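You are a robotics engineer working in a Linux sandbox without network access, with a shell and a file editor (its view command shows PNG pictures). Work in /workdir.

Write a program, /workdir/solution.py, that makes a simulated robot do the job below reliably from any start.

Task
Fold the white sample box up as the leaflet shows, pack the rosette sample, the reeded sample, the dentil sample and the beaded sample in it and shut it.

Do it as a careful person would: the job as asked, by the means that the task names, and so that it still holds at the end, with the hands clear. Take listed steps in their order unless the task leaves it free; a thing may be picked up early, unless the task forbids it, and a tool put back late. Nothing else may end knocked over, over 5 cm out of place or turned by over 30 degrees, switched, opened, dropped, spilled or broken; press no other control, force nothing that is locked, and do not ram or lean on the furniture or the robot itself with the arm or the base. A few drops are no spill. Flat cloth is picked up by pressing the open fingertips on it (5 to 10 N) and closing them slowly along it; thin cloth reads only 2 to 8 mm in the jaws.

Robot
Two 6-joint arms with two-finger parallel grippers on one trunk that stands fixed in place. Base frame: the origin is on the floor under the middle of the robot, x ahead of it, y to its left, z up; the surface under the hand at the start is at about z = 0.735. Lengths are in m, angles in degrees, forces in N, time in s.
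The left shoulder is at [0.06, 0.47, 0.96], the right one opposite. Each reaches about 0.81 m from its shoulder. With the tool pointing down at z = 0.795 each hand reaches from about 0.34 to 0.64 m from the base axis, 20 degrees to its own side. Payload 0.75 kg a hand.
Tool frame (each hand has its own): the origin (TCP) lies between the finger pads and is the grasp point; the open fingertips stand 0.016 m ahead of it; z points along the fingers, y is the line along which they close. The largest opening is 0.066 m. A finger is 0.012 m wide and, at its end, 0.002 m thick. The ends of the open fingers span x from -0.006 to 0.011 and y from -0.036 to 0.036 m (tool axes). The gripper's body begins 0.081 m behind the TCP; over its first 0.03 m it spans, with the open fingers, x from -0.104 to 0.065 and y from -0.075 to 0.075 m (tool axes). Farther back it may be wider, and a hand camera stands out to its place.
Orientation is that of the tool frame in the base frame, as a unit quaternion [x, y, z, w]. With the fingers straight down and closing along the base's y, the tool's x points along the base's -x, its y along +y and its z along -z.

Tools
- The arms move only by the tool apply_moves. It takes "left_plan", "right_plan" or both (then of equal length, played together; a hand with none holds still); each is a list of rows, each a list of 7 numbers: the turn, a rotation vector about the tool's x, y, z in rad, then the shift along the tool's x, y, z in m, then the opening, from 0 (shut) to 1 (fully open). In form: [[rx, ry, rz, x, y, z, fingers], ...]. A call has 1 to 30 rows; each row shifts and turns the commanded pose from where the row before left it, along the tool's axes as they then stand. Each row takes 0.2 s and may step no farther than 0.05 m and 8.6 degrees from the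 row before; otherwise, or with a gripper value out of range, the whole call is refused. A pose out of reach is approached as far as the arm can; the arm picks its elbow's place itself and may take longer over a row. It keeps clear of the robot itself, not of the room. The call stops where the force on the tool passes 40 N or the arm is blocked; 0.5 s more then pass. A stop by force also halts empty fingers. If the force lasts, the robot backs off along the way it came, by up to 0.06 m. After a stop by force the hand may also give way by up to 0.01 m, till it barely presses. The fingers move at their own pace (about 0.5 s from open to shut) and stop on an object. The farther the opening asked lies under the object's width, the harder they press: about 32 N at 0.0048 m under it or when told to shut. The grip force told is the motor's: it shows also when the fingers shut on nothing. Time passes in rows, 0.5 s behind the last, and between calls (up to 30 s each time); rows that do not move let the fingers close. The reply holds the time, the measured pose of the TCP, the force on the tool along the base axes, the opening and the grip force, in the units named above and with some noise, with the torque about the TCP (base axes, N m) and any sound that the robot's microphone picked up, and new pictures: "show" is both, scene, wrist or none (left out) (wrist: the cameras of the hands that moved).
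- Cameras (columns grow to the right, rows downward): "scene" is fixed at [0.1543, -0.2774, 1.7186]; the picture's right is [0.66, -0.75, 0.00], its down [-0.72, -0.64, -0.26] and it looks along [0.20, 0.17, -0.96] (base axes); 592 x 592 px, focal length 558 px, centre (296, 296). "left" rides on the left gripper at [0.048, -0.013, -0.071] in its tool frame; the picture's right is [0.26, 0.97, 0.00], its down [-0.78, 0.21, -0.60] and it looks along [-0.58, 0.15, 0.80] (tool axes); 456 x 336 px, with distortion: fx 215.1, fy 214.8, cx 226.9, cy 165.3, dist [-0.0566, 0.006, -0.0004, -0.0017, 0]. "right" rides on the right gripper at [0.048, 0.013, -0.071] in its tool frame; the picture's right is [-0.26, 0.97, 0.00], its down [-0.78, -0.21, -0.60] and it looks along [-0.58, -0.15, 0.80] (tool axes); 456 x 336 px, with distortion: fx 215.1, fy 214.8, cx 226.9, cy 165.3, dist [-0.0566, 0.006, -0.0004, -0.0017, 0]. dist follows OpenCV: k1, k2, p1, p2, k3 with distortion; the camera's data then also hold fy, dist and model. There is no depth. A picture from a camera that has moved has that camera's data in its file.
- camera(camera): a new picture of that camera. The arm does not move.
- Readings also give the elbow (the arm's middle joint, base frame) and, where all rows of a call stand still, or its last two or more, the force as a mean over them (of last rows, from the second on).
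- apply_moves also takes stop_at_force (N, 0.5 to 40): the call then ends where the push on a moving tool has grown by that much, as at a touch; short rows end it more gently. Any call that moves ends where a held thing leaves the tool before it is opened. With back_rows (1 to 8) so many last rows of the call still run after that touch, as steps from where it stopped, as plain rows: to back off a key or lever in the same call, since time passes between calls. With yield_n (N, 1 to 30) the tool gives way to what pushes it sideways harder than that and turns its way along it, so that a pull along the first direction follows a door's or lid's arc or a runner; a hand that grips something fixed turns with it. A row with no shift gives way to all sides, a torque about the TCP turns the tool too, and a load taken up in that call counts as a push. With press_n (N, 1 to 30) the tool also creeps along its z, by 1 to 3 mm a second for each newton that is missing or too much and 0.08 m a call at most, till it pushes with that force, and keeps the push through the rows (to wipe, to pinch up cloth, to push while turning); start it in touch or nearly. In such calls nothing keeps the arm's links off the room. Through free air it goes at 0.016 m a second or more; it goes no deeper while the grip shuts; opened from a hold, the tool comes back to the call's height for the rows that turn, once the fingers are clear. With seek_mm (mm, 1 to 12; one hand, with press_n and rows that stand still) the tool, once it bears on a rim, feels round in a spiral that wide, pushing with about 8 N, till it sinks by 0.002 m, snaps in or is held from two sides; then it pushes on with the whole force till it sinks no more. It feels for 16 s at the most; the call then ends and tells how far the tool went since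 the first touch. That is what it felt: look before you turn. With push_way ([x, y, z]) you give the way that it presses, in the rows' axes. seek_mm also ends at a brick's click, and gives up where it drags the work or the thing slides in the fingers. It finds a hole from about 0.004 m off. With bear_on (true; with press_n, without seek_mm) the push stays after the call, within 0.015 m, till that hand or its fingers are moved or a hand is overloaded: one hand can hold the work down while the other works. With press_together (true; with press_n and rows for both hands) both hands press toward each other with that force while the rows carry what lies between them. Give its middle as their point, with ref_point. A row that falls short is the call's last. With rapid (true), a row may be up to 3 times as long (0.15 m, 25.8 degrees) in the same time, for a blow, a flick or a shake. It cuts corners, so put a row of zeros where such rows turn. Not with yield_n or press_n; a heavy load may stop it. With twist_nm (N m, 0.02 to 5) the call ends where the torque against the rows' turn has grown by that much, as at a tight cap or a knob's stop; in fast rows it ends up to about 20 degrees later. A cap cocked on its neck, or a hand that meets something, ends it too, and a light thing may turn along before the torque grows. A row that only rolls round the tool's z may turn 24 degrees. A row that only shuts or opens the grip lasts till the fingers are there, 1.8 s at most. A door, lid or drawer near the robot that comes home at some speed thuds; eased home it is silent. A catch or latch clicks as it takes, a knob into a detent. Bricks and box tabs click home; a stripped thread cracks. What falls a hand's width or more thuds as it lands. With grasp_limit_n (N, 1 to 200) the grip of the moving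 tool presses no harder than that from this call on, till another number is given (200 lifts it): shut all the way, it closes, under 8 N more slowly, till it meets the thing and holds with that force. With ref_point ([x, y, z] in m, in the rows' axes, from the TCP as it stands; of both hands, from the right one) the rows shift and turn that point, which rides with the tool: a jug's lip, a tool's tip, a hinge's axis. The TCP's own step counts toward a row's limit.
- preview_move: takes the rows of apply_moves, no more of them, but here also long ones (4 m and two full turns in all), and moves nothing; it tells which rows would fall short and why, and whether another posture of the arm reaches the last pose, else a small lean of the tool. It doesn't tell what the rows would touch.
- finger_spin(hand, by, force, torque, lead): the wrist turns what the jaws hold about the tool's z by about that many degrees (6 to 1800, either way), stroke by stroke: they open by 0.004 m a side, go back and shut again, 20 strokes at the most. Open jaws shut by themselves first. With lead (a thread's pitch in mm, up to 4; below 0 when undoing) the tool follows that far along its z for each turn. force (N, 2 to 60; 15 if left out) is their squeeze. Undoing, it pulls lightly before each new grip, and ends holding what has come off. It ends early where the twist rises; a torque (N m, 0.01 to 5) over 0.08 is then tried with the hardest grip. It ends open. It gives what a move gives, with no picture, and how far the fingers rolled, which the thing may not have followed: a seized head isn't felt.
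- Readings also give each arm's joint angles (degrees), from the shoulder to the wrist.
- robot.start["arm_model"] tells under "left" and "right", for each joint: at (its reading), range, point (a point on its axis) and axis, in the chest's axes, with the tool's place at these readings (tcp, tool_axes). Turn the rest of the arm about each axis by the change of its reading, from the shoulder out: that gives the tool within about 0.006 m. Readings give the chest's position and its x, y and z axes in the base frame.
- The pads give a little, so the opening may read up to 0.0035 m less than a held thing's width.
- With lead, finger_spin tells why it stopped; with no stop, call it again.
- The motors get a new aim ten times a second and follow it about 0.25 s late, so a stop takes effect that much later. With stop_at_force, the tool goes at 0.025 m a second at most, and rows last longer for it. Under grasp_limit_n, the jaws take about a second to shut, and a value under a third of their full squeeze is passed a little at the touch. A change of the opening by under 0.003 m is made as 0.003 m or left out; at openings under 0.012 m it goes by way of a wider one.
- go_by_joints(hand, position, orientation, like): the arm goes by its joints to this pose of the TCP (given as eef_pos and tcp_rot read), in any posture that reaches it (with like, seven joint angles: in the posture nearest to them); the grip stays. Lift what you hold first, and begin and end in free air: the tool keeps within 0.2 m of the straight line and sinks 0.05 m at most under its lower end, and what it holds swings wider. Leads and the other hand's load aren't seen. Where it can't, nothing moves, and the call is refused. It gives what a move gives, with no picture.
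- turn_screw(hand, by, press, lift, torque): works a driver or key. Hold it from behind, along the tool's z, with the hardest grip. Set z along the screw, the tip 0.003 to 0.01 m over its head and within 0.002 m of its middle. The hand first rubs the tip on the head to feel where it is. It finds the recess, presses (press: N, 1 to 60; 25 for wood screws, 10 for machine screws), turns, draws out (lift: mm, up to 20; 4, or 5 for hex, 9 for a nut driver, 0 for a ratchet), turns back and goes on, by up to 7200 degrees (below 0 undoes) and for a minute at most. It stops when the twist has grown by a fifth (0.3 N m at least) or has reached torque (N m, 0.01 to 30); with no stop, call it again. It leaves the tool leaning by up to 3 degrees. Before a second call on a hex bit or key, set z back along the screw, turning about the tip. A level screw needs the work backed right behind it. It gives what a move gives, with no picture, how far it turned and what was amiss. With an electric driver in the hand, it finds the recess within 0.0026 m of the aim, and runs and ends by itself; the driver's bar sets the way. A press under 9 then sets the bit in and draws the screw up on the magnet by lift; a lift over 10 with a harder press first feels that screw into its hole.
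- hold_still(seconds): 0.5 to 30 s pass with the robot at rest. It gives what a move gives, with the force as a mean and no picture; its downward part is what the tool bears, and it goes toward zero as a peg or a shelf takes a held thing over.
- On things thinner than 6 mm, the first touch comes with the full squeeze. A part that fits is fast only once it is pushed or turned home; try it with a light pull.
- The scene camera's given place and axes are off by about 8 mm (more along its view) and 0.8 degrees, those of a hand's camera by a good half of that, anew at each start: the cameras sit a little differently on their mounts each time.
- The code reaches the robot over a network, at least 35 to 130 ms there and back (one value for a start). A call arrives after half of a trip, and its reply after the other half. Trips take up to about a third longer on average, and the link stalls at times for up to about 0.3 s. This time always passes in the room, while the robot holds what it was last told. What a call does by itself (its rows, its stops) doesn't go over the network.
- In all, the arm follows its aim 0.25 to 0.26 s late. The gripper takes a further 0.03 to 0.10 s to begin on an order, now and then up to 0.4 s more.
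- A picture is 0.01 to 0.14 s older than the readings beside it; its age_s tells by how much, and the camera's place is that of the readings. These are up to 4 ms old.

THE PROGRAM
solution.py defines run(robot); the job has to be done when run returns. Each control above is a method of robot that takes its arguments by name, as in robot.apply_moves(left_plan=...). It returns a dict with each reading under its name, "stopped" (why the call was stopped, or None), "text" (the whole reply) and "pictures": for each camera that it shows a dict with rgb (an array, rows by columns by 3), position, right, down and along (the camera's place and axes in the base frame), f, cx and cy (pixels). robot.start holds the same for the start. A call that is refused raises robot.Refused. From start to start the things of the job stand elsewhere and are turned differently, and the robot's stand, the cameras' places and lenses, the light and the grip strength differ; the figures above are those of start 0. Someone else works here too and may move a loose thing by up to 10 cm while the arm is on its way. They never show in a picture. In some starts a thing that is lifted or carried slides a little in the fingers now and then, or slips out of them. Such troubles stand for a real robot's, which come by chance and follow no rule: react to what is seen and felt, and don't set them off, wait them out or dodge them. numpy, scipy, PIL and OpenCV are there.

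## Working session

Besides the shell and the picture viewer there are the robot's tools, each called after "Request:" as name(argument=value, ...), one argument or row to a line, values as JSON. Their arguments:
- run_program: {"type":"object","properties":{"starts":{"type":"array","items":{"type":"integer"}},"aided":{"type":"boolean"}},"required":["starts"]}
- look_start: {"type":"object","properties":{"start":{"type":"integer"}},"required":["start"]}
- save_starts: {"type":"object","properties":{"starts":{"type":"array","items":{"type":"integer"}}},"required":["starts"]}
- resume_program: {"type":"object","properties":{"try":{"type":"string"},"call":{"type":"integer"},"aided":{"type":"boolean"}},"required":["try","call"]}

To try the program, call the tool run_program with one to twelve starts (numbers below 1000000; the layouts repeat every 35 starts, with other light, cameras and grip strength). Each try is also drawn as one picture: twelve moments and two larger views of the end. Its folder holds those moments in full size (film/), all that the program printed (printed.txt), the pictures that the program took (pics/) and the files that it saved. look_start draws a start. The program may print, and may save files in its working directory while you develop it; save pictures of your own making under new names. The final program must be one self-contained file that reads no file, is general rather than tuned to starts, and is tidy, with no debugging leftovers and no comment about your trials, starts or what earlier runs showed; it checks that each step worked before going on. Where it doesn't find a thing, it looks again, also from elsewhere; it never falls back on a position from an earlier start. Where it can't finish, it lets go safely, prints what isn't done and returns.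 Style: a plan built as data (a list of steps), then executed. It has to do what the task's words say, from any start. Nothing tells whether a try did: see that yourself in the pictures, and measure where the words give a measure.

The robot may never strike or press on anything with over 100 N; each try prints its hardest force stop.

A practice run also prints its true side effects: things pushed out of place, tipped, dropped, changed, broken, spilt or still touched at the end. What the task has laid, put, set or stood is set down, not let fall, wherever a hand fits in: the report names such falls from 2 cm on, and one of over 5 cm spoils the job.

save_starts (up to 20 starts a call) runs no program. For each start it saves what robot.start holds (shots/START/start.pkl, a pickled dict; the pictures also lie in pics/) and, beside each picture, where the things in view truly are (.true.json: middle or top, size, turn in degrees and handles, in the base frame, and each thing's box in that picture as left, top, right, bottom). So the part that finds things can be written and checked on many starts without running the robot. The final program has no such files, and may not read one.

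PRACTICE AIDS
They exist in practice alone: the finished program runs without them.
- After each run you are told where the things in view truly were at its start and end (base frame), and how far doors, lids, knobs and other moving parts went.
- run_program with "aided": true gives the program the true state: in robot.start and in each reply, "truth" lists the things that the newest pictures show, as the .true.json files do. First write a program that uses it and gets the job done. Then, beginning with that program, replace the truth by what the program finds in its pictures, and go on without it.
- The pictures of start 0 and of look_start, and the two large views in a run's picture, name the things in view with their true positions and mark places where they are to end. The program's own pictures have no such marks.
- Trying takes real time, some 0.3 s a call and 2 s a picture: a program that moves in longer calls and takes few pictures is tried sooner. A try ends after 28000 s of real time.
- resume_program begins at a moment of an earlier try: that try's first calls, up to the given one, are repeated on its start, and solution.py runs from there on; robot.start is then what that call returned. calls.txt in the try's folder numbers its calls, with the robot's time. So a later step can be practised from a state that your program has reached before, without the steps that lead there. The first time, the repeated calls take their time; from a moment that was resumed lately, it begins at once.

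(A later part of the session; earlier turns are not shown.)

```bash
cd /workdir; cat src/f_fold.py
```

```text
# -------------------------------------------------------------------------------------- the job

BEHIND_FRONT = Hold(-0.008, 0.028, 14, lean=42, bracket=180)
LOCKED = {**{hinge: 90 for hinge in PANELS if hinge.endswith(("side", "ear", "front wall"))}, "inner wall": 180}
OVER_LID = (0.07, 0.06)             # the point (v, z) to look at while the lid stands open
SPAN = 0.036                        # the opening of the jaws that tuck the flap in


def on_lid(wall, lid, along, off=0.0):
    """Point (v, z) so far along the lid from its hinge and so far off its middle plane, inward."""
    return (np.array([BACK, CARD / 2]) + (LID - BACK) * arrow(wall)
            + along * arrow(wall + lid) + off * arrow(wall + lid + 90))


def on_flap(wall, lid, flap, along, off=0.0):
    total = wall + lid + flap
    return on_lid(wall, lid, FLAP - LID) + along * arrow(total) + off * arrow(total + 90)


def on_inner_wall(wall, curl, along, off=0.0):
    """Point (v, z) so far along the inner wall and so far off its middle plane, outward."""
    front = 180 - wall
    return (np.array([FRONT, CARD / 2]) + (FRONT - FOLD) * arrow(front)
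            + (FOLD - INNER) * arrow(front - share_of_top(curl))
            + along * arrow(front - curl) + off * arrow(front - curl + 90))


def between(keys, count):
    """Even steps from each row of keys to the next; count tells how many for a pair."""
    keys = np.array(keys, float)
    return [[start + (end - start) * t for t in steps(0, 1, count(start, end))] for start, end in zip(keys, keys[1:])]


class Job(Bench):
    """The steps of the job. Each looks first, does what is left to do and checks it."""

    def survey(self):
        self.left.start()
        self.right.start()
        self.find_box()
        self.calibrate(6)

    def clear_bench(self):
        self.left.park()
        if self.tray_home is None:
            self.tray_home = self.look_for_tray()
        self.move_tray(ASIDE)

    def lay_blank(self):
        self.stage(FOR_LEFT_SIDE, self.left)
        self.calibrate(6)

    def pinch_up(self, hand, hinge, edge, outward, width):
        """Start a flat panel's fold: one finger stands behind its crease, the other lifts its edge."""
        azimuth = self.box.yaw + outward
        out, inner = heading(azimuth), -outer_finger(azimuth)
        wide = width + 0.014
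        level = np.degrees(0.0021 / wide)
        way = Way(self.box.at(*edge, CARD) - out * (width + 0.008), leaning(azimuth, level), wide, inner)
        hand.travel(way.shifted(UP * 0.03), grasp_limit_n=14)
        hand.move(way.shifted(UP * 0.005), stride=0.008, free=True)
        hand.settle(0.001)
        hand.move(replace(way, rows=3), replace(way, force=-UP * 4, rows=2))
        way = way.shifted(out * 0.006, opening=width + 0.002, force=-UP * 4, rows=4)
        hand.move(way)
        way = replace(way, force=-UP * 10, rows=2)
        hand.move(way)
        way = replace(way, squeeze=True, rows=4)
        hand.move(way)
        with suppress(Trouble):
            hand.move(*(replace(way, axes=leaning(azimuth, lean), rows=1) for lean in steps(level, -42, 18)))
            hand.order = hand.opening / WIDEST
            hand.move(replace(way, axes=leaning(azimuth, -42), opening=hand.opening + 0.004,
                              force=np.zeros(3), squeeze=False, rows=2))
        hand.order = hand.opening / WIDEST
        free = hand.aimed()
        hand.move(free.shifted(UP * 0.004, rows=2), free.shifted(UP * 0.04 - out * 0.01, axes=leaning(azimuth, -28), rows=4))
        self.box = self.box.folded({hinge: 18})

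    def start_fold(self, station, hand, hinge, edge, outward, width):
        """Pinch a panel up till its edge stands high enough for a finger to get under it."""
        self.stage(station, hand)
        for _ in range(4):
            if self.look(hand, edge[1] * 0.6, twice=True)[hinge] > 9:
                return
            self.pinch_up(hand, hinge, edge, outward, width)
        raise Trouble(f"the {hinge} stays flat")

    def start_side(self, sign):
        station, hand = (FOR_SIDES, self.right) if sign > 0 else (FOR_LEFT_SIDE, self.left)
        self.start_fold(station, hand, f"{SIDES[sign]} side", (sign * 0.139, 0), 90 - 90 * sign, 0.048)

    @staticmethod
    def sweep(hand, crease, outward, top, seconds):
        """Get a finger under a started panel and sweep it well past its place, since card springs back."""
        out, toward = heading(outward), 90 * hand.sign

        def way(angle, radius=0.038, push=0.0):
            radial, normal = (arrow(a) @ [out, UP] for a in (angle, angle + 90))
            return Way(crease + radial * radius - normal * CARD / 2, leaning(toward, 44), 0.02, outer_finger(toward),
                       normal * push, 1)

        hand.approach(way(0, 0.06).shifted(UP * 0.008, rows=0), 0.026)
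        hand.move(way(0, 0.04).shifted(UP * 0.0055, rows=4))
        hand.move(*(way(angle, push=2.5) for angle in np.linspace(16, top, top // 6 + 1)))
        hand.settle(0.0015)
        hand.rig.wait(seconds)
        hand.extra = np.zeros(6)
        hand.move(*(way(angle) for angle in steps(top, top / 2, 7)), replace(way(top / 2, 0.068), rows=3))

    def fold_side(self, sign):
        hand, hinge = self.right if sign > 0 else self.left, f"{SIDES[sign]} side"
        self.stage(FOR_SIDES, hand, Hold(0, 0, 9))
        box = self.look(hand, 0)
        self.box = box.folded({hinge: 86, **{f"{SIDES[sign]} {end} ear": -10 for end in ("front", "back")}})
        self.sweep(hand, box.at(sign * SIDE, 0, CARD / 2), box.yaw + 90 - 90 * sign, 144, 12)
        self.expect(hinge, 78, hand, 0)

    def expect(self, hinge, least, *viewpoint):
        angle = self.look(*viewpoint, twice=True)[hinge]
        if angle < least:
            raise Trouble(f"the {hinge} stands at {angle:.0f} degrees")

    def roll_panel(self, hand, way, start, top, force, back=0.04, seconds=12):
        """Take a free panel by its faces, swing it round its crease, hold it there and ease it back."""
        self.grip(hand, way(start), 0.04, back, force)
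        hand.move(*(way(angle) for angle in steps(start, top, (top - start) / 6.3)))
        self.check_grip(hand)
        self.rig.wait(seconds)
        hand.move(*(way(angle) for angle in steps(top, 0.6 * top, 8)))
        self.check_grip(hand)
        self.let_go(hand, way(0.6 * top), 0.016, back + 0.005)

    def fold_ear(self, sign, end):
        hand, hinge = self.left if end > 0 else self.right, f"{SIDES[sign]} {'back' if end > 0 else 'front'} ear"
        self.stage(FOR_FRONT, hand, Hold(0, -0.145 if end > 0 else 0.15, 8))
        box = self.look(hand, 0.07 * end)
        self.box = box.folded({hinge: 45})

        def way(angle, jaw):
            azimuth = box.yaw + end * (90 + sign * angle)
            return Way(box.at(sign * SIDE, end * EAR, 0.031) + heading(azimuth) * 0.036, tool(azimuth + jaw), rows=1)

        jaw = max((90, -90), key=lambda jaw: min(20, hand.margin([way(a, jaw) for a in range(-10, 147, 12)])) - jaw / 90)
        self.roll_panel(hand, lambda angle: way(angle, jaw), box[hinge], 146, 8, 0.035)
        self.box = box.folded({hinge: 87})

    def start_front(self):
        self.start_fold(FOR_FRONT, self.right, "inner wall", (0, -0.170), -90, 0.045)

    def break_front(self):
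        """Loosen the creases along the front wall's top; stiff, they would push the ears in and not bend."""
        hand = self.right
        self.stage(FOR_FRONT, hand, Hold(0, -0.084, 12, lean=35))
        box = self.look(hand, -0.05)
        self.sweep(hand, box.at(0, FOLD - 0.005, 0.004), box.yaw - 90, 120, 8)
        self.box = box.folded({"inner wall": 68})
        self.expect("inner wall", 45, hand, -0.05)

    def lift_front(self):
        """Take the inner wall and stand the front wall up by it; that sinks half way back."""
        hand, top = self.right, 86
        self.stage(FOR_FRONT, hand, BEHIND_FRONT)
        box = self.look(hand, -0.05, twice=True)
        start = box["front wall"]
        if start > 38:
            return

        def way(wall):
            curl = min(box["inner wall"], 106 - wall)
            return Way(box.at(0.036, *on_inner_wall(wall, curl, 0.024)), leaning(box.yaw - 90, 90 - wall - curl), rows=1)

        self.roll_panel(hand, way, start, top, 12)
        self.box = box.folded({"front wall": 50, "inner wall": 48})
        self.expect("front wall", 32, hand, -0.05)

    def roll_front(self):
        """One finger rolls the inner wall over the ears while the other pushes the front wall upright."""
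        hand, u = self.right, 0.05
        self.stage(FOR_FRONT, hand, BEHIND_FRONT)
        box = self.box
        toward = box.yaw - 90
        outer = outer_finger(toward)

        def way(wall, curl, push=2):
            points = 180 - wall - curl
            tip = on_inner_wall(wall, curl, 0.03, CARD / 2) - 0.002 * arrow(60) * np.clip(points / 90, 0, 1)
            span = tip - [FRONT, CARD / 2] - 0.024 * arrow(180 - wall) - CARD / 2 * arrow(270 - wall)
            lean = np.clip(np.degrees(np.arctan2(span[1], span[0])), 0, 60)
            return Way(box.at(u, *tip), leaning(toward, lean), min(np.linalg.norm(span), 0.056), -outer,
                       box.way(0, *arrow(points - 90)) * push, 1)

        keys = [(45, 35), (60, 90), (88, 105), (90, 135), (90, 160)]
        if box["front wall"] < 80:
            self.rig.clicks = 0
        hand.travel(way(*keys[0], 0), grasp_limit_n=30)
        hand.settle(0.002)
        for part in between(keys, lambda start, end: 12):
            hand.move(*(way(*key) for key in part), pardons=2)
        self.box = box.folded({"front wall": 90, "inner wall": 180, "left front ear": 90, "right front ear": 90})
        astride = Way(box.at(u, FRONT - CARD / 2, 0.022), leaning(toward, 0), 0.026, outer, rows=2)
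        hand.move(astride, pardons=2, grasp_limit_n=200)
        low = astride.shifted(-UP * 0.013, force=-UP * 3, rows=5)
        hand.move(low, pardons=2)
        hand.move(replace(low, opening=0.018, force=np.zeros(3), rows=2),
                  replace(low, opening=0.0095, force=np.zeros(3), squeeze=True, rows=4), pardons=2)
        self.rig.wait(3)
        self.check_grip(hand, 0.0095)

    def press_tabs(self, top):
        """Bear down on the inner wall and let it play in the right hand's jaws till its tabs drop in."""
        holding = replace(self.right.aimed(), force=-UP * 2, rows=1)
        for shift in (0, 0.003, -0.003):
            self.left.press(top + self.box.way(0, shift), tool(135, 27), 14)
            for opening in (0, 0.0097, 0):
                self.right.move(replace(holding, opening=opening), pardons=2, grasp_limit_n=4)
                self.rig.wait(4)
                if self.rig.clicks:
                    return

    def lock_front(self):
        """While the right hand keeps the double wall together, the left presses its tabs into the base."""
        left, right = self.left, self.right
        right.unstrain()
        right.move(replace(right.aimed(), force=-UP * 2, rows=2), pardons=2)
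        top = right.fingertip() + self.box.way(-0.104, 0.0015)
        try:
            self.press_tabs(np.append(top[:2], TABLE + 0.053))
            right.move(replace(right.aimed(), opening=0.03, rows=2), pardons=2)
            left.move(replace(left.aimed(), force=-UP * 16, rows=3))
            self.rig.wait(6)
        finally:
            left.park()
            self.let_go(right, right.aimed(), 0.06, 0.09)
        if not self.rig.clicks:
            raise Trouble("the tabs don't click home")
        self.expect("front wall", 80, right, -0.02)
        self.box, self.locked = self.box.folded(LOCKED), set(LOCKED)

    def start_flap(self):
        self.start_fold(FOR_LID, self.left, "lid flap", (0, 0.290), 90, 0.038)

    def under_lid(self, tip, lean, push, wall_and_lid):
        """Shut fingers that push the lid from behind, at a point (v, z)."""
        return Way(self.box.at(0, *tip), leaning(self.box.yaw + 90, lean), rows=1,
                   force=self.box.way(0, *arrow(wall_and_lid + 90)) * push)

    def raise_back(self):
        """Get under the flap and lift the lid till the back wall is upright; it sinks half way back."""
        hand = self.left
        self.stage(FOR_LID, hand, Hold(0, -0.01, 10))
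        box = self.look(hand, 0.15)

        def way(wall, lid, flap, lean, depth, push=1.5):
            tip = on_flap(wall, lid, flap, 0.038, -0.0035) - depth * arrow(max(wall + lid + flap, 108 - lean))
            return self.under_lid(np.maximum(tip, [0, 0.004]), lean, push, wall + lid)

        hand.approach(replace(self.under_lid((0.302, 0.007), 45, 0, 0), rows=0), 0.027, grasp_limit_n=30)
        hand.move(replace(self.under_lid((0.285, 0.004), 45, 0, 0), rows=4))
        keys = [(0, 0, 18, 45, 0.006), (2, 2, 22, 45, 0.014), (8, 5, 24, 55, 0.024), (20, 7, 24, 62, 0.026),
                (50, 8, 22, 62, 0.024), (88, 9, 22, 55, 0.022)]
        self.box = box.folded({"back wall": 43, "lid flap": 22})
        for part in between(keys, lambda start, end: max(5, (end - start)[:2].sum() / 2)):
            hand.move(*(way(*key) for key in part))
        self.rig.wait(10)
        hand.move(*(way(*key, push=0) for key in between([keys[-1], (35, 0, 18, 62, 0.02)], lambda *_: 16)[0]))
        hand.move(hand.aimed().backed(0.05))
        self.expect("back wall", 30, hand, *OVER_LID)

    def look_at_lid(self):
        return self.look(self.left, *OVER_LID, twice=True)

    def fold_wing(self, sign):
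        hand, hinge = self.left, f"{SIDES[sign]} lid wing"
        self.stage(FOR_LID, hand, Hold(0, -0.01, 10))
        for top in (162, 166, None):
            box = self.look_at_lid()
            if box[hinge] > 85:
                return
            if not top:
                raise Trouble(f"the {hinge} stands at {box[hinge]:.0f} degrees")
            slope = box["back wall"] + box["lid"]
            along, inward, outward = box.way(0, *arrow(slope)), box.way(0, *arrow(slope + 90)), box.way(sign, 0)
            crease = box.at(sign * WING, *on_lid(box["back wall"], box["lid"], 0.221 - LID))

            def way(angle, jaw):
                radial, normal = (arrow(a) @ [outward, inward] for a in (angle, angle + 90))
                fingers = -(arrow(8) @ [along, radial])
                return Way(crease + radial * 0.037, np.column_stack([np.cross(normal * jaw, fingers), normal * jaw, fingers]), rows=1)

            jaw = max((1, -1), key=lambda jaw: hand.margin([way(angle, jaw) for angle in range(0, top + 1, 11)]))
            self.roll_panel(hand, lambda angle: way(angle, jaw), box[hinge], top, 30)
            self.box = box.folded({hinge: 88})

    def fold_flap(self):
        """The flap is left short of square, so that it will press on the front wall and hold the lid."""
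        hand = self.left
        self.stage(FOR_LID, hand, Hold(0, -0.01, 10))
        for top in (101, 104, None):
            box = self.look_at_lid()
            start = box["lid flap"]
            if start > 52:
                return
            if not top:
                raise Trouble(f"the lid flap stands at {start:.0f} degrees")

            def way(flap):
                wall = box["back wall"] - 10 * np.clip((flap - start) / (top - start), 0, 1)
                return Way(box.at(0, *on_flap(wall, box["lid"], flap, 0.024)),
                           leaning(box.yaw + 90, 90 - wall - box["lid"] - flap), rows=1)

            self.roll_panel(hand, way, start, top, 10, seconds=8)
            self.box = box.folded({"lid flap": 59, "back wall": box["back wall"] - 7})

    def look_for_sample(self, name):
        """Find a sample where the hand last had it, on the tray or near it; then look from straight above."""
        tray, box = np.append(self.tray[:2], TABLE), self.box.at(0, 0)
        places = [(tray, 0.3, 0.2), (tray, 0.42, 0.2), ((tray + box) / 2, 0.4, 0.2), (box - [0, 0.12, 0], 0.36, 0.2)]
        if name in self.lost:
            places.insert(0, (np.append(self.lost[name][:2], TABLE), 0.26, 0.04))
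        for point, distance, span in places:
            pose, score = find_sample(self.view_of(self.right, point, distance, 22), name, point, span)
            if score > 0.45:
                point = np.append(pose[:2], TABLE)
                above = self.picture(self.right, stance(point, tool(90, 22, 0), 0.23))
                pose, score = find_sample(above, name, pose, 0.03)
                if score > (0.45 if self.box.surrounds(point) else 0.55):
                    return pose
        raise Trouble(f"the {name} sample is not to be seen")

    def pack(self, name):
        """Carry a sample to its slot, low and never over another one. One that has slipped is taken up anew."""
        hand, kind = self.right, SAMPLES[name]
        self.stage(FOR_LID, hand)
        box, width, pose = self.box, kind.size[1], self.look_for_sample(name)
        slot = Way(box.at(*kind.slot, CARD + 0.004), tool(box.yaw + 180))
        point = np.append(pose[:2], TABLE + TRAY_FLOOR + 0.004)
        inside = box.surrounds(point)
        jaw = box.yaw + 180 if inside else 135
        way = Way(point, tool(jaw if kind.rounded else jaw + wrap(2 * (pose[2] + 90 - jaw)) / 2))
        self.grip(hand, way, width + (0.012 if inside else 0.02), 0.06 if inside else 0.035, 20, width)
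        try:
            if inside:
                hand.move(way.shifted(UP * 0.012))
            else:
                near = slot.shifted(box.way(0, -0.14 - kind.slot[1], 0.027))
                hand.move(way.shifted(UP * 0.026), near, stride=0.03, free=True)
                self.check_grip(hand, width)
                hand.move(near.shifted(UP * 0.035), slot.shifted(UP * 0.062), free=True)
            hand.move(slot.shifted(UP * 0.012), stride=0.012, free=True)
            hand.settle(0.0025)
            hand.move(replace(slot, rows=6), replace(slot, force=-UP * 2, rows=2))
            self.check_grip(hand, width)
        finally:
            self.lost[name] = hand.fingertip()
        self.let_go(hand, slot, width + 0.008, 0.065)
        if np.linalg.norm(self.look(hand).at(*kind.slot) - box.at(*kind.slot)) > 0.012:
            raise Trouble("the box has been moved from under the sample")

    def behind_lid(self, wall, lid, off=0.0):
        """One finger on the lid; as that comes down, the other one opens out to stand behind the back wall."""
        total = wall + lid
        lean = np.interp(total, [25, 50, 100, 125, 150], [66, 62, 52, 39, 38])
        tip = on_lid(wall, lid, 0.05, -CARD / 2 - off) + 0.002 * arrow(-lean) * np.clip((170 - total) / 80, 0, 1)
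        behind = on_lid(wall, lid, 0)[0] + np.interp(total, [145, 151], [0.010, 0.002])
        opening = max(0, min((behind - tip[0]) / arrow(lean)[0], (total - 108) * 0.003))
        return replace(self.under_lid(tip, lean, 2, total), opening=opening, finger=-outer_finger(self.box.yaw + 90))

    def lower_lid(self):
        """Push the back wall upright by the lid, and the lid two thirds down."""
        hand, wall, lid = self.left, self.box["back wall"] - 3, self.box["lid"]

        def scoop(wall, lid, lean):
            tip = on_lid(wall, lid, 0.135, -0.0035) - 0.02 * arrow(max(wall + lid, 108 - lean))
            return self.under_lid(tip, lean, 1.5, wall + lid)

        low = wall + lid < 55
        first = replace(scoop(wall, lid, 60) if low else self.behind_lid(wall, lid, 0.006), force=np.zeros(3), rows=0)
        hand.travel(first.shifted(self.box.way(0, 0.06)), self.headroom, grasp_limit_n=200)
        hand.move(first, stride=0.012, free=True)
        hand.settle(0.002)
        if low:
            keys = between([(wall, lid, 60), (55, lid + 3, 62)], lambda start, end: (end - start)[0] / 2)[0]
            hand.move(*(scoop(*key) for key in keys), replace(self.behind_lid(55, lid + 3), rows=6))
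            wall, lid = 55, lid + 3
        upright = lid + (89 - wall) * 0.3
        keys = [(wall, lid), ((wall + 89) / 2, lid + 2), (89, upright), (89, max(62, upright + 2))]
        for part in between(keys, lambda start, end: (end - start).sum() / 2.5):
            hand.move(*(self.behind_lid(*key) for key in part), pardons=2)

    def over_front(self, height, push=0.0):
        """One finger over the front wall and the other one level with it over the lid."""
        toward = self.box.yaw - 90
        return Way(self.box.at(0, FRONT + 0.002, 0.05 + height), leaning(toward, 0), SPAN, outer_finger(toward),
                   -UP * push)

    def tuck_flap(self):
        """One finger keeps the lid's edge down while the other one folds the flap and leads it into the box."""
        hand, box = self.right, self.box
        toward = box.yaw - 90

        def astride(lid, flap):
            tip = on_flap(90, lid, flap, 0.024, -CARD / 2)
            depth = (tip - on_lid(90, lid, 0, -CARD / 2)) @ arrow(180 + lid)
            return Way(box.at(0, *tip), leaning(toward, np.degrees(np.arcsin(depth / SPAN)) + lid - 90), SPAN,
                       outer_finger(toward), box.way(0, *arrow(lid - 90)) * np.interp(flap, [55, 90], [0, 3]), 1)

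        over = astride(67, 42).shifted(box.way(0, *arrow(67)) * 0.045, rows=0)
        hand.move(hand.aimed().backed(0.06), over.shifted(box.way(0, -0.08)), over, free=True)
        hand.settle(0.002)
        hand.move(replace(astride(67, 42), rows=10))
        hand.settle(0.0015)
        for part in between([(67, 42), (68, 103), (78, 100)], lambda start, end: 14):
            hand.move(*(astride(*key) for key in part), pardons=2)
        hand.move(replace(self.over_front(0.024), rows=8), pardons=2)

    def press_lid(self):
        """Press the lid down till the other finger meets the front wall, and hold it while its creases set."""
        hand = self.right
        hand.settle(0.002)
        hand.move(replace(self.over_front(0, 3), rows=14), pardons=2)
        self.rig.wait(12)
        gap = hand.fingertip()[2] - self.over_front(0).point[2]
        hand.move(replace(self.over_front(0.04), rows=4), pardons=2)
        if gap > 0.007:
            raise Trouble("the lid doesn't go right down")

    def shut(self):
        """The right hand keeps the box from sliding while the left one lowers the lid; then they swap parts."""
        left, right = self.left, self.right
        right.park(self.headroom)
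        if self.look_at_lid().is_shut:
            left.park()
            right.travel(self.over_front(0.028))
            self.press_lid()
        else:
            self.stage(FOR_LID, left)
            left.park(self.headroom)
            stop = Way(self.box.at(0, FRONT - 0.004, 0.035), leaning(self.box.yaw - 90, 45))
            right.travel(stop.backed(0.01))
            right.settle(0.002)
            right.move(replace(stop, rows=3))
            self.lower_lid()
            self.tuck_flap()
            self.press_lid()
            right.park()
            left.move(left.aimed().backed(0.04), pardons=2)
        self.park()
        self.box = self.box.folded({"back wall": 88, "lid": 92, "lid flap": 88})
        self.check_shut()

    def check_shut(self):
        self.park()
        self.rig.wait(5)
        box = self.look(self.left if self.box.y > 0.03 else self.right, 0.02, 0.05, twice=True)
        if not box.is_shut:
            self.box = box.folded({"lid flap": 52})
            raise Trouble("the lid has sprung open")

    def push_box_away(self):
        """Push the shut box along by its front till the tray's place is free."""
        hand = self.right
        self.left.park()
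        for _ in range(3):
            box = self.look(hand, 0, 0.04)
            way = self.tray_home[1] + 0.16 - box.at(0, FRONT)[1]
            if way < 0.01:
                return self.check_shut()
            start = Way(box.at(0, FRONT - 0.014, 0.02), tool(box.yaw + 180, 35, box.yaw - 90), WIDEST)
            hand.approach(start)
            hand.move(start.shifted(box.way(0, way + 0.008)), stride=0.01)
            self.box = box.placed(box.pose + box.way(0, way))
        raise Trouble("the box is in the tray's way")

    def return_tray(self):
        self.left.park()
        self.move_tray(self.tray_home)

    def recover(self):
        """Open on whatever is held, draw back along the fingers and park."""
        for hand in sorted((self.left, self.right), key=lambda hand: hand.pressing):
            with suppress(Trouble, self.rig.robot.Refused):
                if not hand.parked and not hand.pressing and 0.0008 < hand.opening < WIDEST - 0.002:
                    self.let_go(hand, hand.aimed(), min(WIDEST, hand.opening + 0.012), 0.02)
            with suppress(Trouble, self.rig.robot.Refused):
                if hand.unsure and hand.fingertip()[2] > TABLE + self.headroom + 0.04:
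                    hand.start()
                hand.park(self.headroom)


# A step names the hinges that it leaves in doubt, and how many steps to go back if it fails.
Step = namedtuple("Step", "name action arguments loose back", defaults=((), {}, 0))
TRIES = 3
ROLL = {"front wall": (0, 96), "inner wall": (0, 180)}
COVER = {"back wall": (0, 90), "lid flap": (-24, 96)}
SHUT = {"back wall": (0, 96), "lid": (0, 96)}

PLAN = [
    Step("find the blank and calibrate the arms", Job.survey),
    Step("draw the tray aside", Job.clear_bench),
    Step("lay the blank between the arms", Job.lay_blank),
    *(Step(f"start the {SIDES[sign]} side", Job.start_side, (sign,), {f"{SIDES[sign]} side": (0, 96)})
      for sign in (-1, 1)),
    *(Step(f"fold up the {SIDES[sign]} side", Job.fold_side, (sign,), {f"{SIDES[sign]} side": (0, 96)})
      for sign in (-1, 1)),
    *(Step(f"fold in the {SIDES[sign]} {name} ear", Job.fold_ear, (sign, end), {f"{SIDES[sign]} {name} ear": (-24, 24)})
      for name, end in (("front", -1), ("back", 1)) for sign in (1, -1)),
    Step("start the front wall", Job.start_front, loose={"inner wall": (0, 96)}),
    Step("loosen the front wall's creases", Job.break_front, loose={"inner wall": (0, 96)}, back=1),
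    Step("stand the front wall up", Job.lift_front, loose=ROLL),
    Step("roll the front wall over", Job.roll_front, loose=ROLL, back=1),
    Step("lock the front wall's tabs", Job.lock_front, loose=ROLL, back=2),
    Step("get at the lid's edge", Job.start_flap, loose=COVER),
    Step("raise the back wall", Job.raise_back, loose=COVER, back=1),
    *(Step(f"fold the {SIDES[sign]} wing", Job.fold_wing, (sign,), {**COVER, f"{SIDES[sign]} lid wing": (0, 105)})
      for sign in (1, -1)),
    Step("fold the lid's flap", Job.fold_flap, loose=COVER),
    *(Step(f"pack the {name} sample", Job.pack, (name,)) for name in SAMPLES),
    Step("shut the box", Job.shut, loose=SHUT),
    Step("make room for the tray", Job.push_box_away, loose=SHUT, back=1),
    Step("put the tray back", Job.return_tray),
]


def attempt(job, step):
    job.loose = step.loose
    try:
        step.action(job, *step.arguments)
        return True
    except (Trouble, job.rig.robot.Refused) as trouble:
        print(f"{step.name}: {trouble}")
        job.recover()
        return False


def run(robot):
    job, number, failures = Job(robot), 0, Counter()
    while number < len(PLAN) and failures[number] < TRIES:
        if attempt(job, PLAN[number]):
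            number += 1
        else:
            failures[number] += 1
            number -= PLAN[number].back if failures[number] < TRIES else 0
    job.park()
    if number < len(PLAN):
        print("Not done:", "; ".join(step.name for step in PLAN[number:]))
    else:
        print("The box is folded, packed and shut.")
```

```bash
cd /workdir; cat t24.py; cat devrun.py; cat last.sh; cat ed.py
```

```text
from t22 import *
def relief(view,pose,half,sig):
    u,v=np.meshgrid(*(np.arange(-h,h+.0005,.001) for h in half))
    pts=np.dstack([u,v,0*u]).reshape(-1,3)@M.yawed(pose[2]).T+[pose[0],pose[1],M.TABLE+.021]
    g=np.log(M.sample(view.colour[...,1],view.camera.project(pts))+.1).reshape(u.shape).astype(np.float32)
    return np.tanh((cv2.GaussianBlur(g,(0,0),.8)-cv2.GaussianBlur(g,(0,0),sig))/.08)
def again(view,pat,pose,sig):
    best=(-1,)
    for turn in range(-24,25,6):
        m=cv2.matchTemplate(relief(view,pose+[0,0,turn],(np.array(pat.shape[::-1])-1)/2000+.035,sig),pat,cv2.TM_CCOEFF_NORMED); _,s,_,loc=cv2.minMaxLoc(m)
        best=max(best,(s,*(pose+[0,0,turn]+M.yawed(pose[2]+turn)@[loc[0]/1e3-.035,loc[1]/1e3-.035,0])))
    return np.array(best[1:]),best[0]
D=[d for d in data() if d[2]=='box']; V=[]
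for f,name,_ in D:
    run=f.split('/views')[0]; g=sorted(glob.glob(f'{run}/views/*_{name}.pkl'))[1]; v0,T0,_,(a,)=loadview(g); p0,s0=M.find_sample(v0,name,*a)
    v,T,fr,more=loadview(f); t=T[name+' sample']; V.append((name,v0,p0,t['yaw']-T0[name+' sample']['yaw'],v,t,np.array(t['centre'][:2])))
for sig,shrink in((3,.8),(4,.8),(3,.7),(3,1.0)):
    res={n:[] for n in M.SAMPLES}; rng=np.random.default_rng(0)
    for name,v0,p0,turn,v,t,c in V:
        pat=relief(v0,p0,np.round(M.SAMPLES[name].size[:2]/2*shrink,3),sig)
        p,s=again(v,pat,np.r_[c+rng.uniform(-.02,.02,2),p0[2]+turn+rng.uniform(-10,10)],sig)
        res[name].append(f"{s:.2f}/{np.linalg.norm(p[:2]-c)*1e3:.0f}"+('' if name=='rosette' else f"/{M.wrap(2*(p[2]-t['yaw']))/2:.0f}"))
    print(sig,shrink)
    for n,r in res.items(): print('  ',n,*r)
"dev wrapper: logs, saves views and state, resumes"
import sys,os,glob,pickle,traceback,time,importlib.util,shutil,numpy as np
np.set_printoptions(precision=1,suppress=True,linewidth=200)
def load():
    shutil.copy('/workdir/main.py','main_used.py')
    sp=importlib.util.spec_from_file_location('main','main_used.py'); M=importlib.util.module_from_spec(sp); sys.modules['main']=M; sp.loader.exec_module(M); return M
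class Proxy:
    def __init__(s,r): s._r=r; s.start=r.start; s.Refused=r.Refused; s.n=0; s.T={}; s.fresh=set(); s.job=None; s.f=open('log.txt','w'); s.jf=open('joints.pkl','wb'); s.upd(r.start); s.last=''; s.t=r.start.get('time_s',0)
    def upd(s,o):
        s.fresh=set()
        for t in o.get('truth',[]): n=t['name'].replace('white sample box','').strip() or 'box'; s.T[n]=t; s.fresh.add(n)
    def log(s,*a): print(*a,file=s.f,flush=True)
    def truth(s):
        ab=lambda n:''.join(w[0] for w in n.split()); b=s.T.get('box')
        if not b: return ''
        now={ab(n):round(t['now']) for n,t in s.T.items() if 'now' in t}; now['@']=f"{b['centre'][0]:.3f},{b['centre'][1]:.3f},{b['yaw']:.0f}"+(f",t{b['tilt']}" if b['tilt'] else '')
        for n,t in s.T.items():
            if 'sample' in n: now[n[:3] if n[0]!='s' else 'tray']=f"{t['centre'][0]:.3f},{t['centre'][1]:.3f},{t['centre'][2]:.3f},{t['yaw']:.0f}"+(f",t{t['tilt']}" if t['tilt'] else '')
        old=s.last or {}; s.last=now
        return ' '.join(f'{k}={v}' for k,v in now.items() if old.get(k,0)!=v)
    def __getattr__(s,name):
        def call(**kw):
            o=getattr(s._r,name)(**kw); s.n+=1; s.upd(o); s.t=o.get('time_s',s.t)
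            if name!='camera':
                fr=[f for f in traceback.extract_stack() if f.filename.endswith('main_used.py') and f.name not in('play','send','after_stop','move','attempt','run','wait')]
                txt=f"{s.n} {'>'.join(f.name for f in fr[-3:])}:{fr[-1].lineno if fr else ''}"
                if s.job:
                    rig=s.job.rig; keep=rig.reply; rig.reply=o
                    for h in(rig.left,rig.right):
                        if h.side+'_plan' in kw: txt+=f" {h.side[0].upper()} e{(h.fingertip()-h.fingertip(h.aim))*1e3} F{np.round(h.reading('contact_force')).astype(int)} op{h.opening*1e3:.1f}/{h.reading('finger_force'):.0f}"
                    pickle.dump((s.n,[f.name for f in fr],[dict(side=h.side,moved=h.side+'_plan' in kw,aim=h.aim,drift=h.drift,sent=h.sent,q=h.joints(),force=h.force,F=h.reading('contact_force'),tip=h.tip) for h in(rig.left,rig.right)]),s.jf); s.jf.flush()
                    rig.reply=keep
                s.log(txt,'|',s.truth(),*(['STOP',o['stopped'][:110]] if o.get('stopped') else []),*[l[:260] for l in o['text'].split('\n') if 'heard' in l or 'short' in l])
            return o
        return call
def unpickle(M,f):
    class H(tuple):
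        def __new__(c,*a): return M.Hold(*(a[:3]+a[4:] if len(a)==6 else a))
    class U(pickle.Unpickler):
        def find_class(s,m,n): return H if n=='Hold' else super().find_class(m,n)
    return U(open(f,'rb')).load()
def go(robot,cheat=False,until=None,skip=0,tweak=None,tries=3):
    M=load(); P=Proxy(robot); os.makedirs('views',exist_ok=True); os.makedirs('state',exist_ok=True); first=0
    k=os.path.basename(os.getcwd()).split('start')[1].split('_')[0]
    if robot.start.get('time_s',0)>0:
        c=[f for f in sorted(glob.glob(f'/workdir/runs/*_start{k}/state/*.pkl')) if abs(float(f.split('_')[-1][:-4])-robot.start['time_s'])<2]; c.sort(key=lambda f:-round(abs(float(f.split('_')[-1][:-4])-robot.start['time_s']),1)); P.log(robot.start['time_s'],c)
        first,P.n,P.T,job=unpickle(M,c[-1]); job.rig.robot=P; P.log('restored',c[-1]); first+=skip
        for a,v in vars(M.Job(type('R',(),{'start':pickle.load(open(f'/workdir/shots/0/start.pkl','rb'))}))).items(): vars(job).setdefault(a,v)
    else: job=M.Job(P)
    P.job=job
    for h in(job.left,job.right): h.sent=M.Command(*h.sent[:2],h.order)
    if first>15 and not job.locked: job.locked=set(M.LOCKED); job.box=job.box.folded(M.LOCKED)
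    a=job.box.angles
    if 'wall top' in a: a['inner wall']+=a.pop('wall top')
    def truebox(b):
        t=P.T['box']; g=getattr(job,'gauge',np.zeros(3)); return M.Box(*(np.r_[t['centre'][:2],t['yaw']]+g),{**b.angles,**{n:x['now']+(P.T.get('wall top',{'now':0})['now'] if n=='inner wall' else 0) for n,x in P.T.items() if 'now' in x}})
    pic=M.Bench.picture; V=M.View.__init__
    def init(s,picture,hand=None): V(s,picture,hand); s.raw=picture
    M.View.__init__=init
    def dump(view,kind,*more):
        h=view.hand; pickle.dump((view.raw,h and (h.side,view.joints,h.true,h.mount),P.T,P.fresh,*more),open(f'views/{P.n:04d}_{kind}.pkl','wb'))
    rb=M.Bench.read_box
    def read_box(s,views):
        doubtful=s.loose if len(views)>1 else {}; dump(views[-1],'box',(s.box.pose,s.box.angles),doubtful,[(v.raw,(v.hand.side,v.joints,v.hand.true,v.hand.mount)) for v in views[:-1]]); fit=rb(s,views); b=fit.box
        txt=f"  SEE {P.n} n{fit.matched} a{fit.agreement:.2f} {b.x:.3f},{b.y:.3f},{b.yaw:.1f} "+' '.join(f'{n}={b[n]:.0f}' for n in doubtful)
        if 'box' in P.T:
            t=truebox(b); e=np.r_[(b.pose-t.pose)[:2]*1e3,M.wrap(b.yaw-t.yaw),[b[n]-t[n] for n in doubtful]]; txt+=f' err{e}'
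            if np.abs(e).max()>5 or fit.matched<60 or fit.agreement<.65:
                txt+=' BAD'
                if cheat: fit=fit._replace(box=M.Box(*t.pose,{**s.box.angles,**{n:t[n] for n in doubtful}}),matched=200,agreement=1)
        P.log(txt); return fit
    M.Bench.read_box=read_box
    ft,fs=M.find_tray,M.find_sample
    def find_tray(view,*a):
        dump(view,'tray',a); p,sc=ft(view,*a); t=P.T.get('sample tray'); P.log(f'  TRAY {P.n} {p*[1e3,1e3,1]} s{sc:.2f}',t and (p[:2]-t['centre'][:2])*1e3); return p,sc
    def find_sample(view,name,*a):
        dump(view,name,a); p,sc=fs(view,name,*a); t=P.T.get(name+' sample'); P.log(f'  {name} {P.n} {p*[1e3,1e3,1]} s{sc:.2f}',t and ((p[:2]-t['centre'][:2])*1e3,round(M.wrap(2*(p[2]-t['yaw']))/2))); return p,sc
    M.find_tray,M.find_sample=find_tray,find_sample
    ca=M.Bench.calibrate
    def calibrate(s,n):
        try: ca(s,n)
        finally:
            c=s.calibration
            if c.shots:
                if 'box' in P.T: s.gauge=s.box.pose-np.r_[P.T['box']['centre'][:2],P.T['box']['yaw']]; s.gauge[2]=M.wrap(s.gauge[2]); P.log('  gauge',s.gauge*[1e3,1e3,1])
                P.log('  CAL',c.solve()[1].round(),s.box.pose*[1e3,1e3,1])
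                for h,e in zip(c.hands,c.errors.reshape(2,18)*c.SPREAD): P.log('  ',h.side,np.degrees(e[:6]),'foot',e[6:9]*1e3,np.degrees(e[9:11]),'cam',h.mount[:3]*1e3,np.degrees(h.mount[3:]),'sag',np.degrees(h.sag).round(2).tolist())
    M.Bench.calibrate=calibrate
    if tweak: tweak(M,job,P)
    t0=time.time()
    i=first; fails=M.Counter()
    while i<(until or len(M.PLAN)):
        step=M.PLAN[i]
        rig=job.rig; keep=rig.reply; rig.robot=None; rig.reply={a:b for a,b in keep.items() if a not in('pictures','truth')}
        shots=job.calibration.shots
        if i>2: job.calibration.shots=[]
        for sh in job.calibration.shots:
            for a in('colour','card','wood','raw','edges','normals','trees'): vars(sh[0]).pop(a,None)
        pickle.dump((i,P.n,P.T,job),open(f'state/{i:02d}_{P.n}_{P.t:.1f}.pkl','wb')); rig.robot=P; rig.reply=keep
        P.log(f'== {i} {step.name} call {P.n} t{P.t:.0f} real{time.time()-t0:.0f}')
        if M.attempt(job,step): i+=1; continue
        fails[i]+=1; P.log('TROUBLE')
        if fails[i]>=tries: print('FAILED',i,step.name); P.log('FAILED'); return
        i-=step.back
    if until is None: job.park(); print('done')
    else:
        rig=job.rig; rig.robot=None; rig.reply={a:b for a,b in rig.reply.items() if a not in('pictures','truth')}; job.calibration.shots=[]
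        pickle.dump((until,P.n,P.T,job),open(f'state/{until:02d}_{P.n}_{P.t:.1f}.pkl','wb'))
    P.log(f'== end call {P.n} t{P.t:.0f} real{time.time()-t0:.0f}')

def drop_test(M,job,P):
    "practice only: let each sample go once over the box, to try the recovery"
    mv=M.Hand.move; done=set()
    def move(s,*ways,**o):
        fr=sys._getframe(1)
        if fr.f_code.co_name=='pack' and len(ways)==2 and 'stride' not in o and o.get('free') and fr.f_locals['name'] not in done:
            done.add(fr.f_locals['name']); mid=ways[1].shifted(job.box.way(0,[-.04,-.02,0,0][len(done)-1]))
            mv(s,ways[0],mid); mv(s,M.replace(mid,opening=.06,rows=1)); raise M.Slipped('test drop')
        return mv(s,*ways,**o)
    M.Hand.move=move
D=${RUN:-$(ls -d /workdir/runs/* | tail -1)}; grep -E "${1:-.}" $D/log.txt | cut -c1-${2:-170}; grep -A14 Traceback $D/printed.txt; echo $D
def sub(f,a,b,n=1):
    f='/workdir/src/'+f.removesuffix('.py')+'.py' if '/' not in f else f
    s=open(f).read(); assert s.count(a)>=1,('missing',f,a[:60]); assert n==0 or s.count(a)==n,('many',s.count(a),a[:60]); open(f,'w').write(s.replace(a,b))
def cut(f,a,z,b):
    "replace from a up to (not including) z"
    f='/workdir/src/'+f.removesuffix('.py')+'.py' if '/' not in f else f
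    s=open(f).read(); i=s.index(a); j=s.index(z,i+1); open(f,'w').write(s[:i]+b+s[j:])
```

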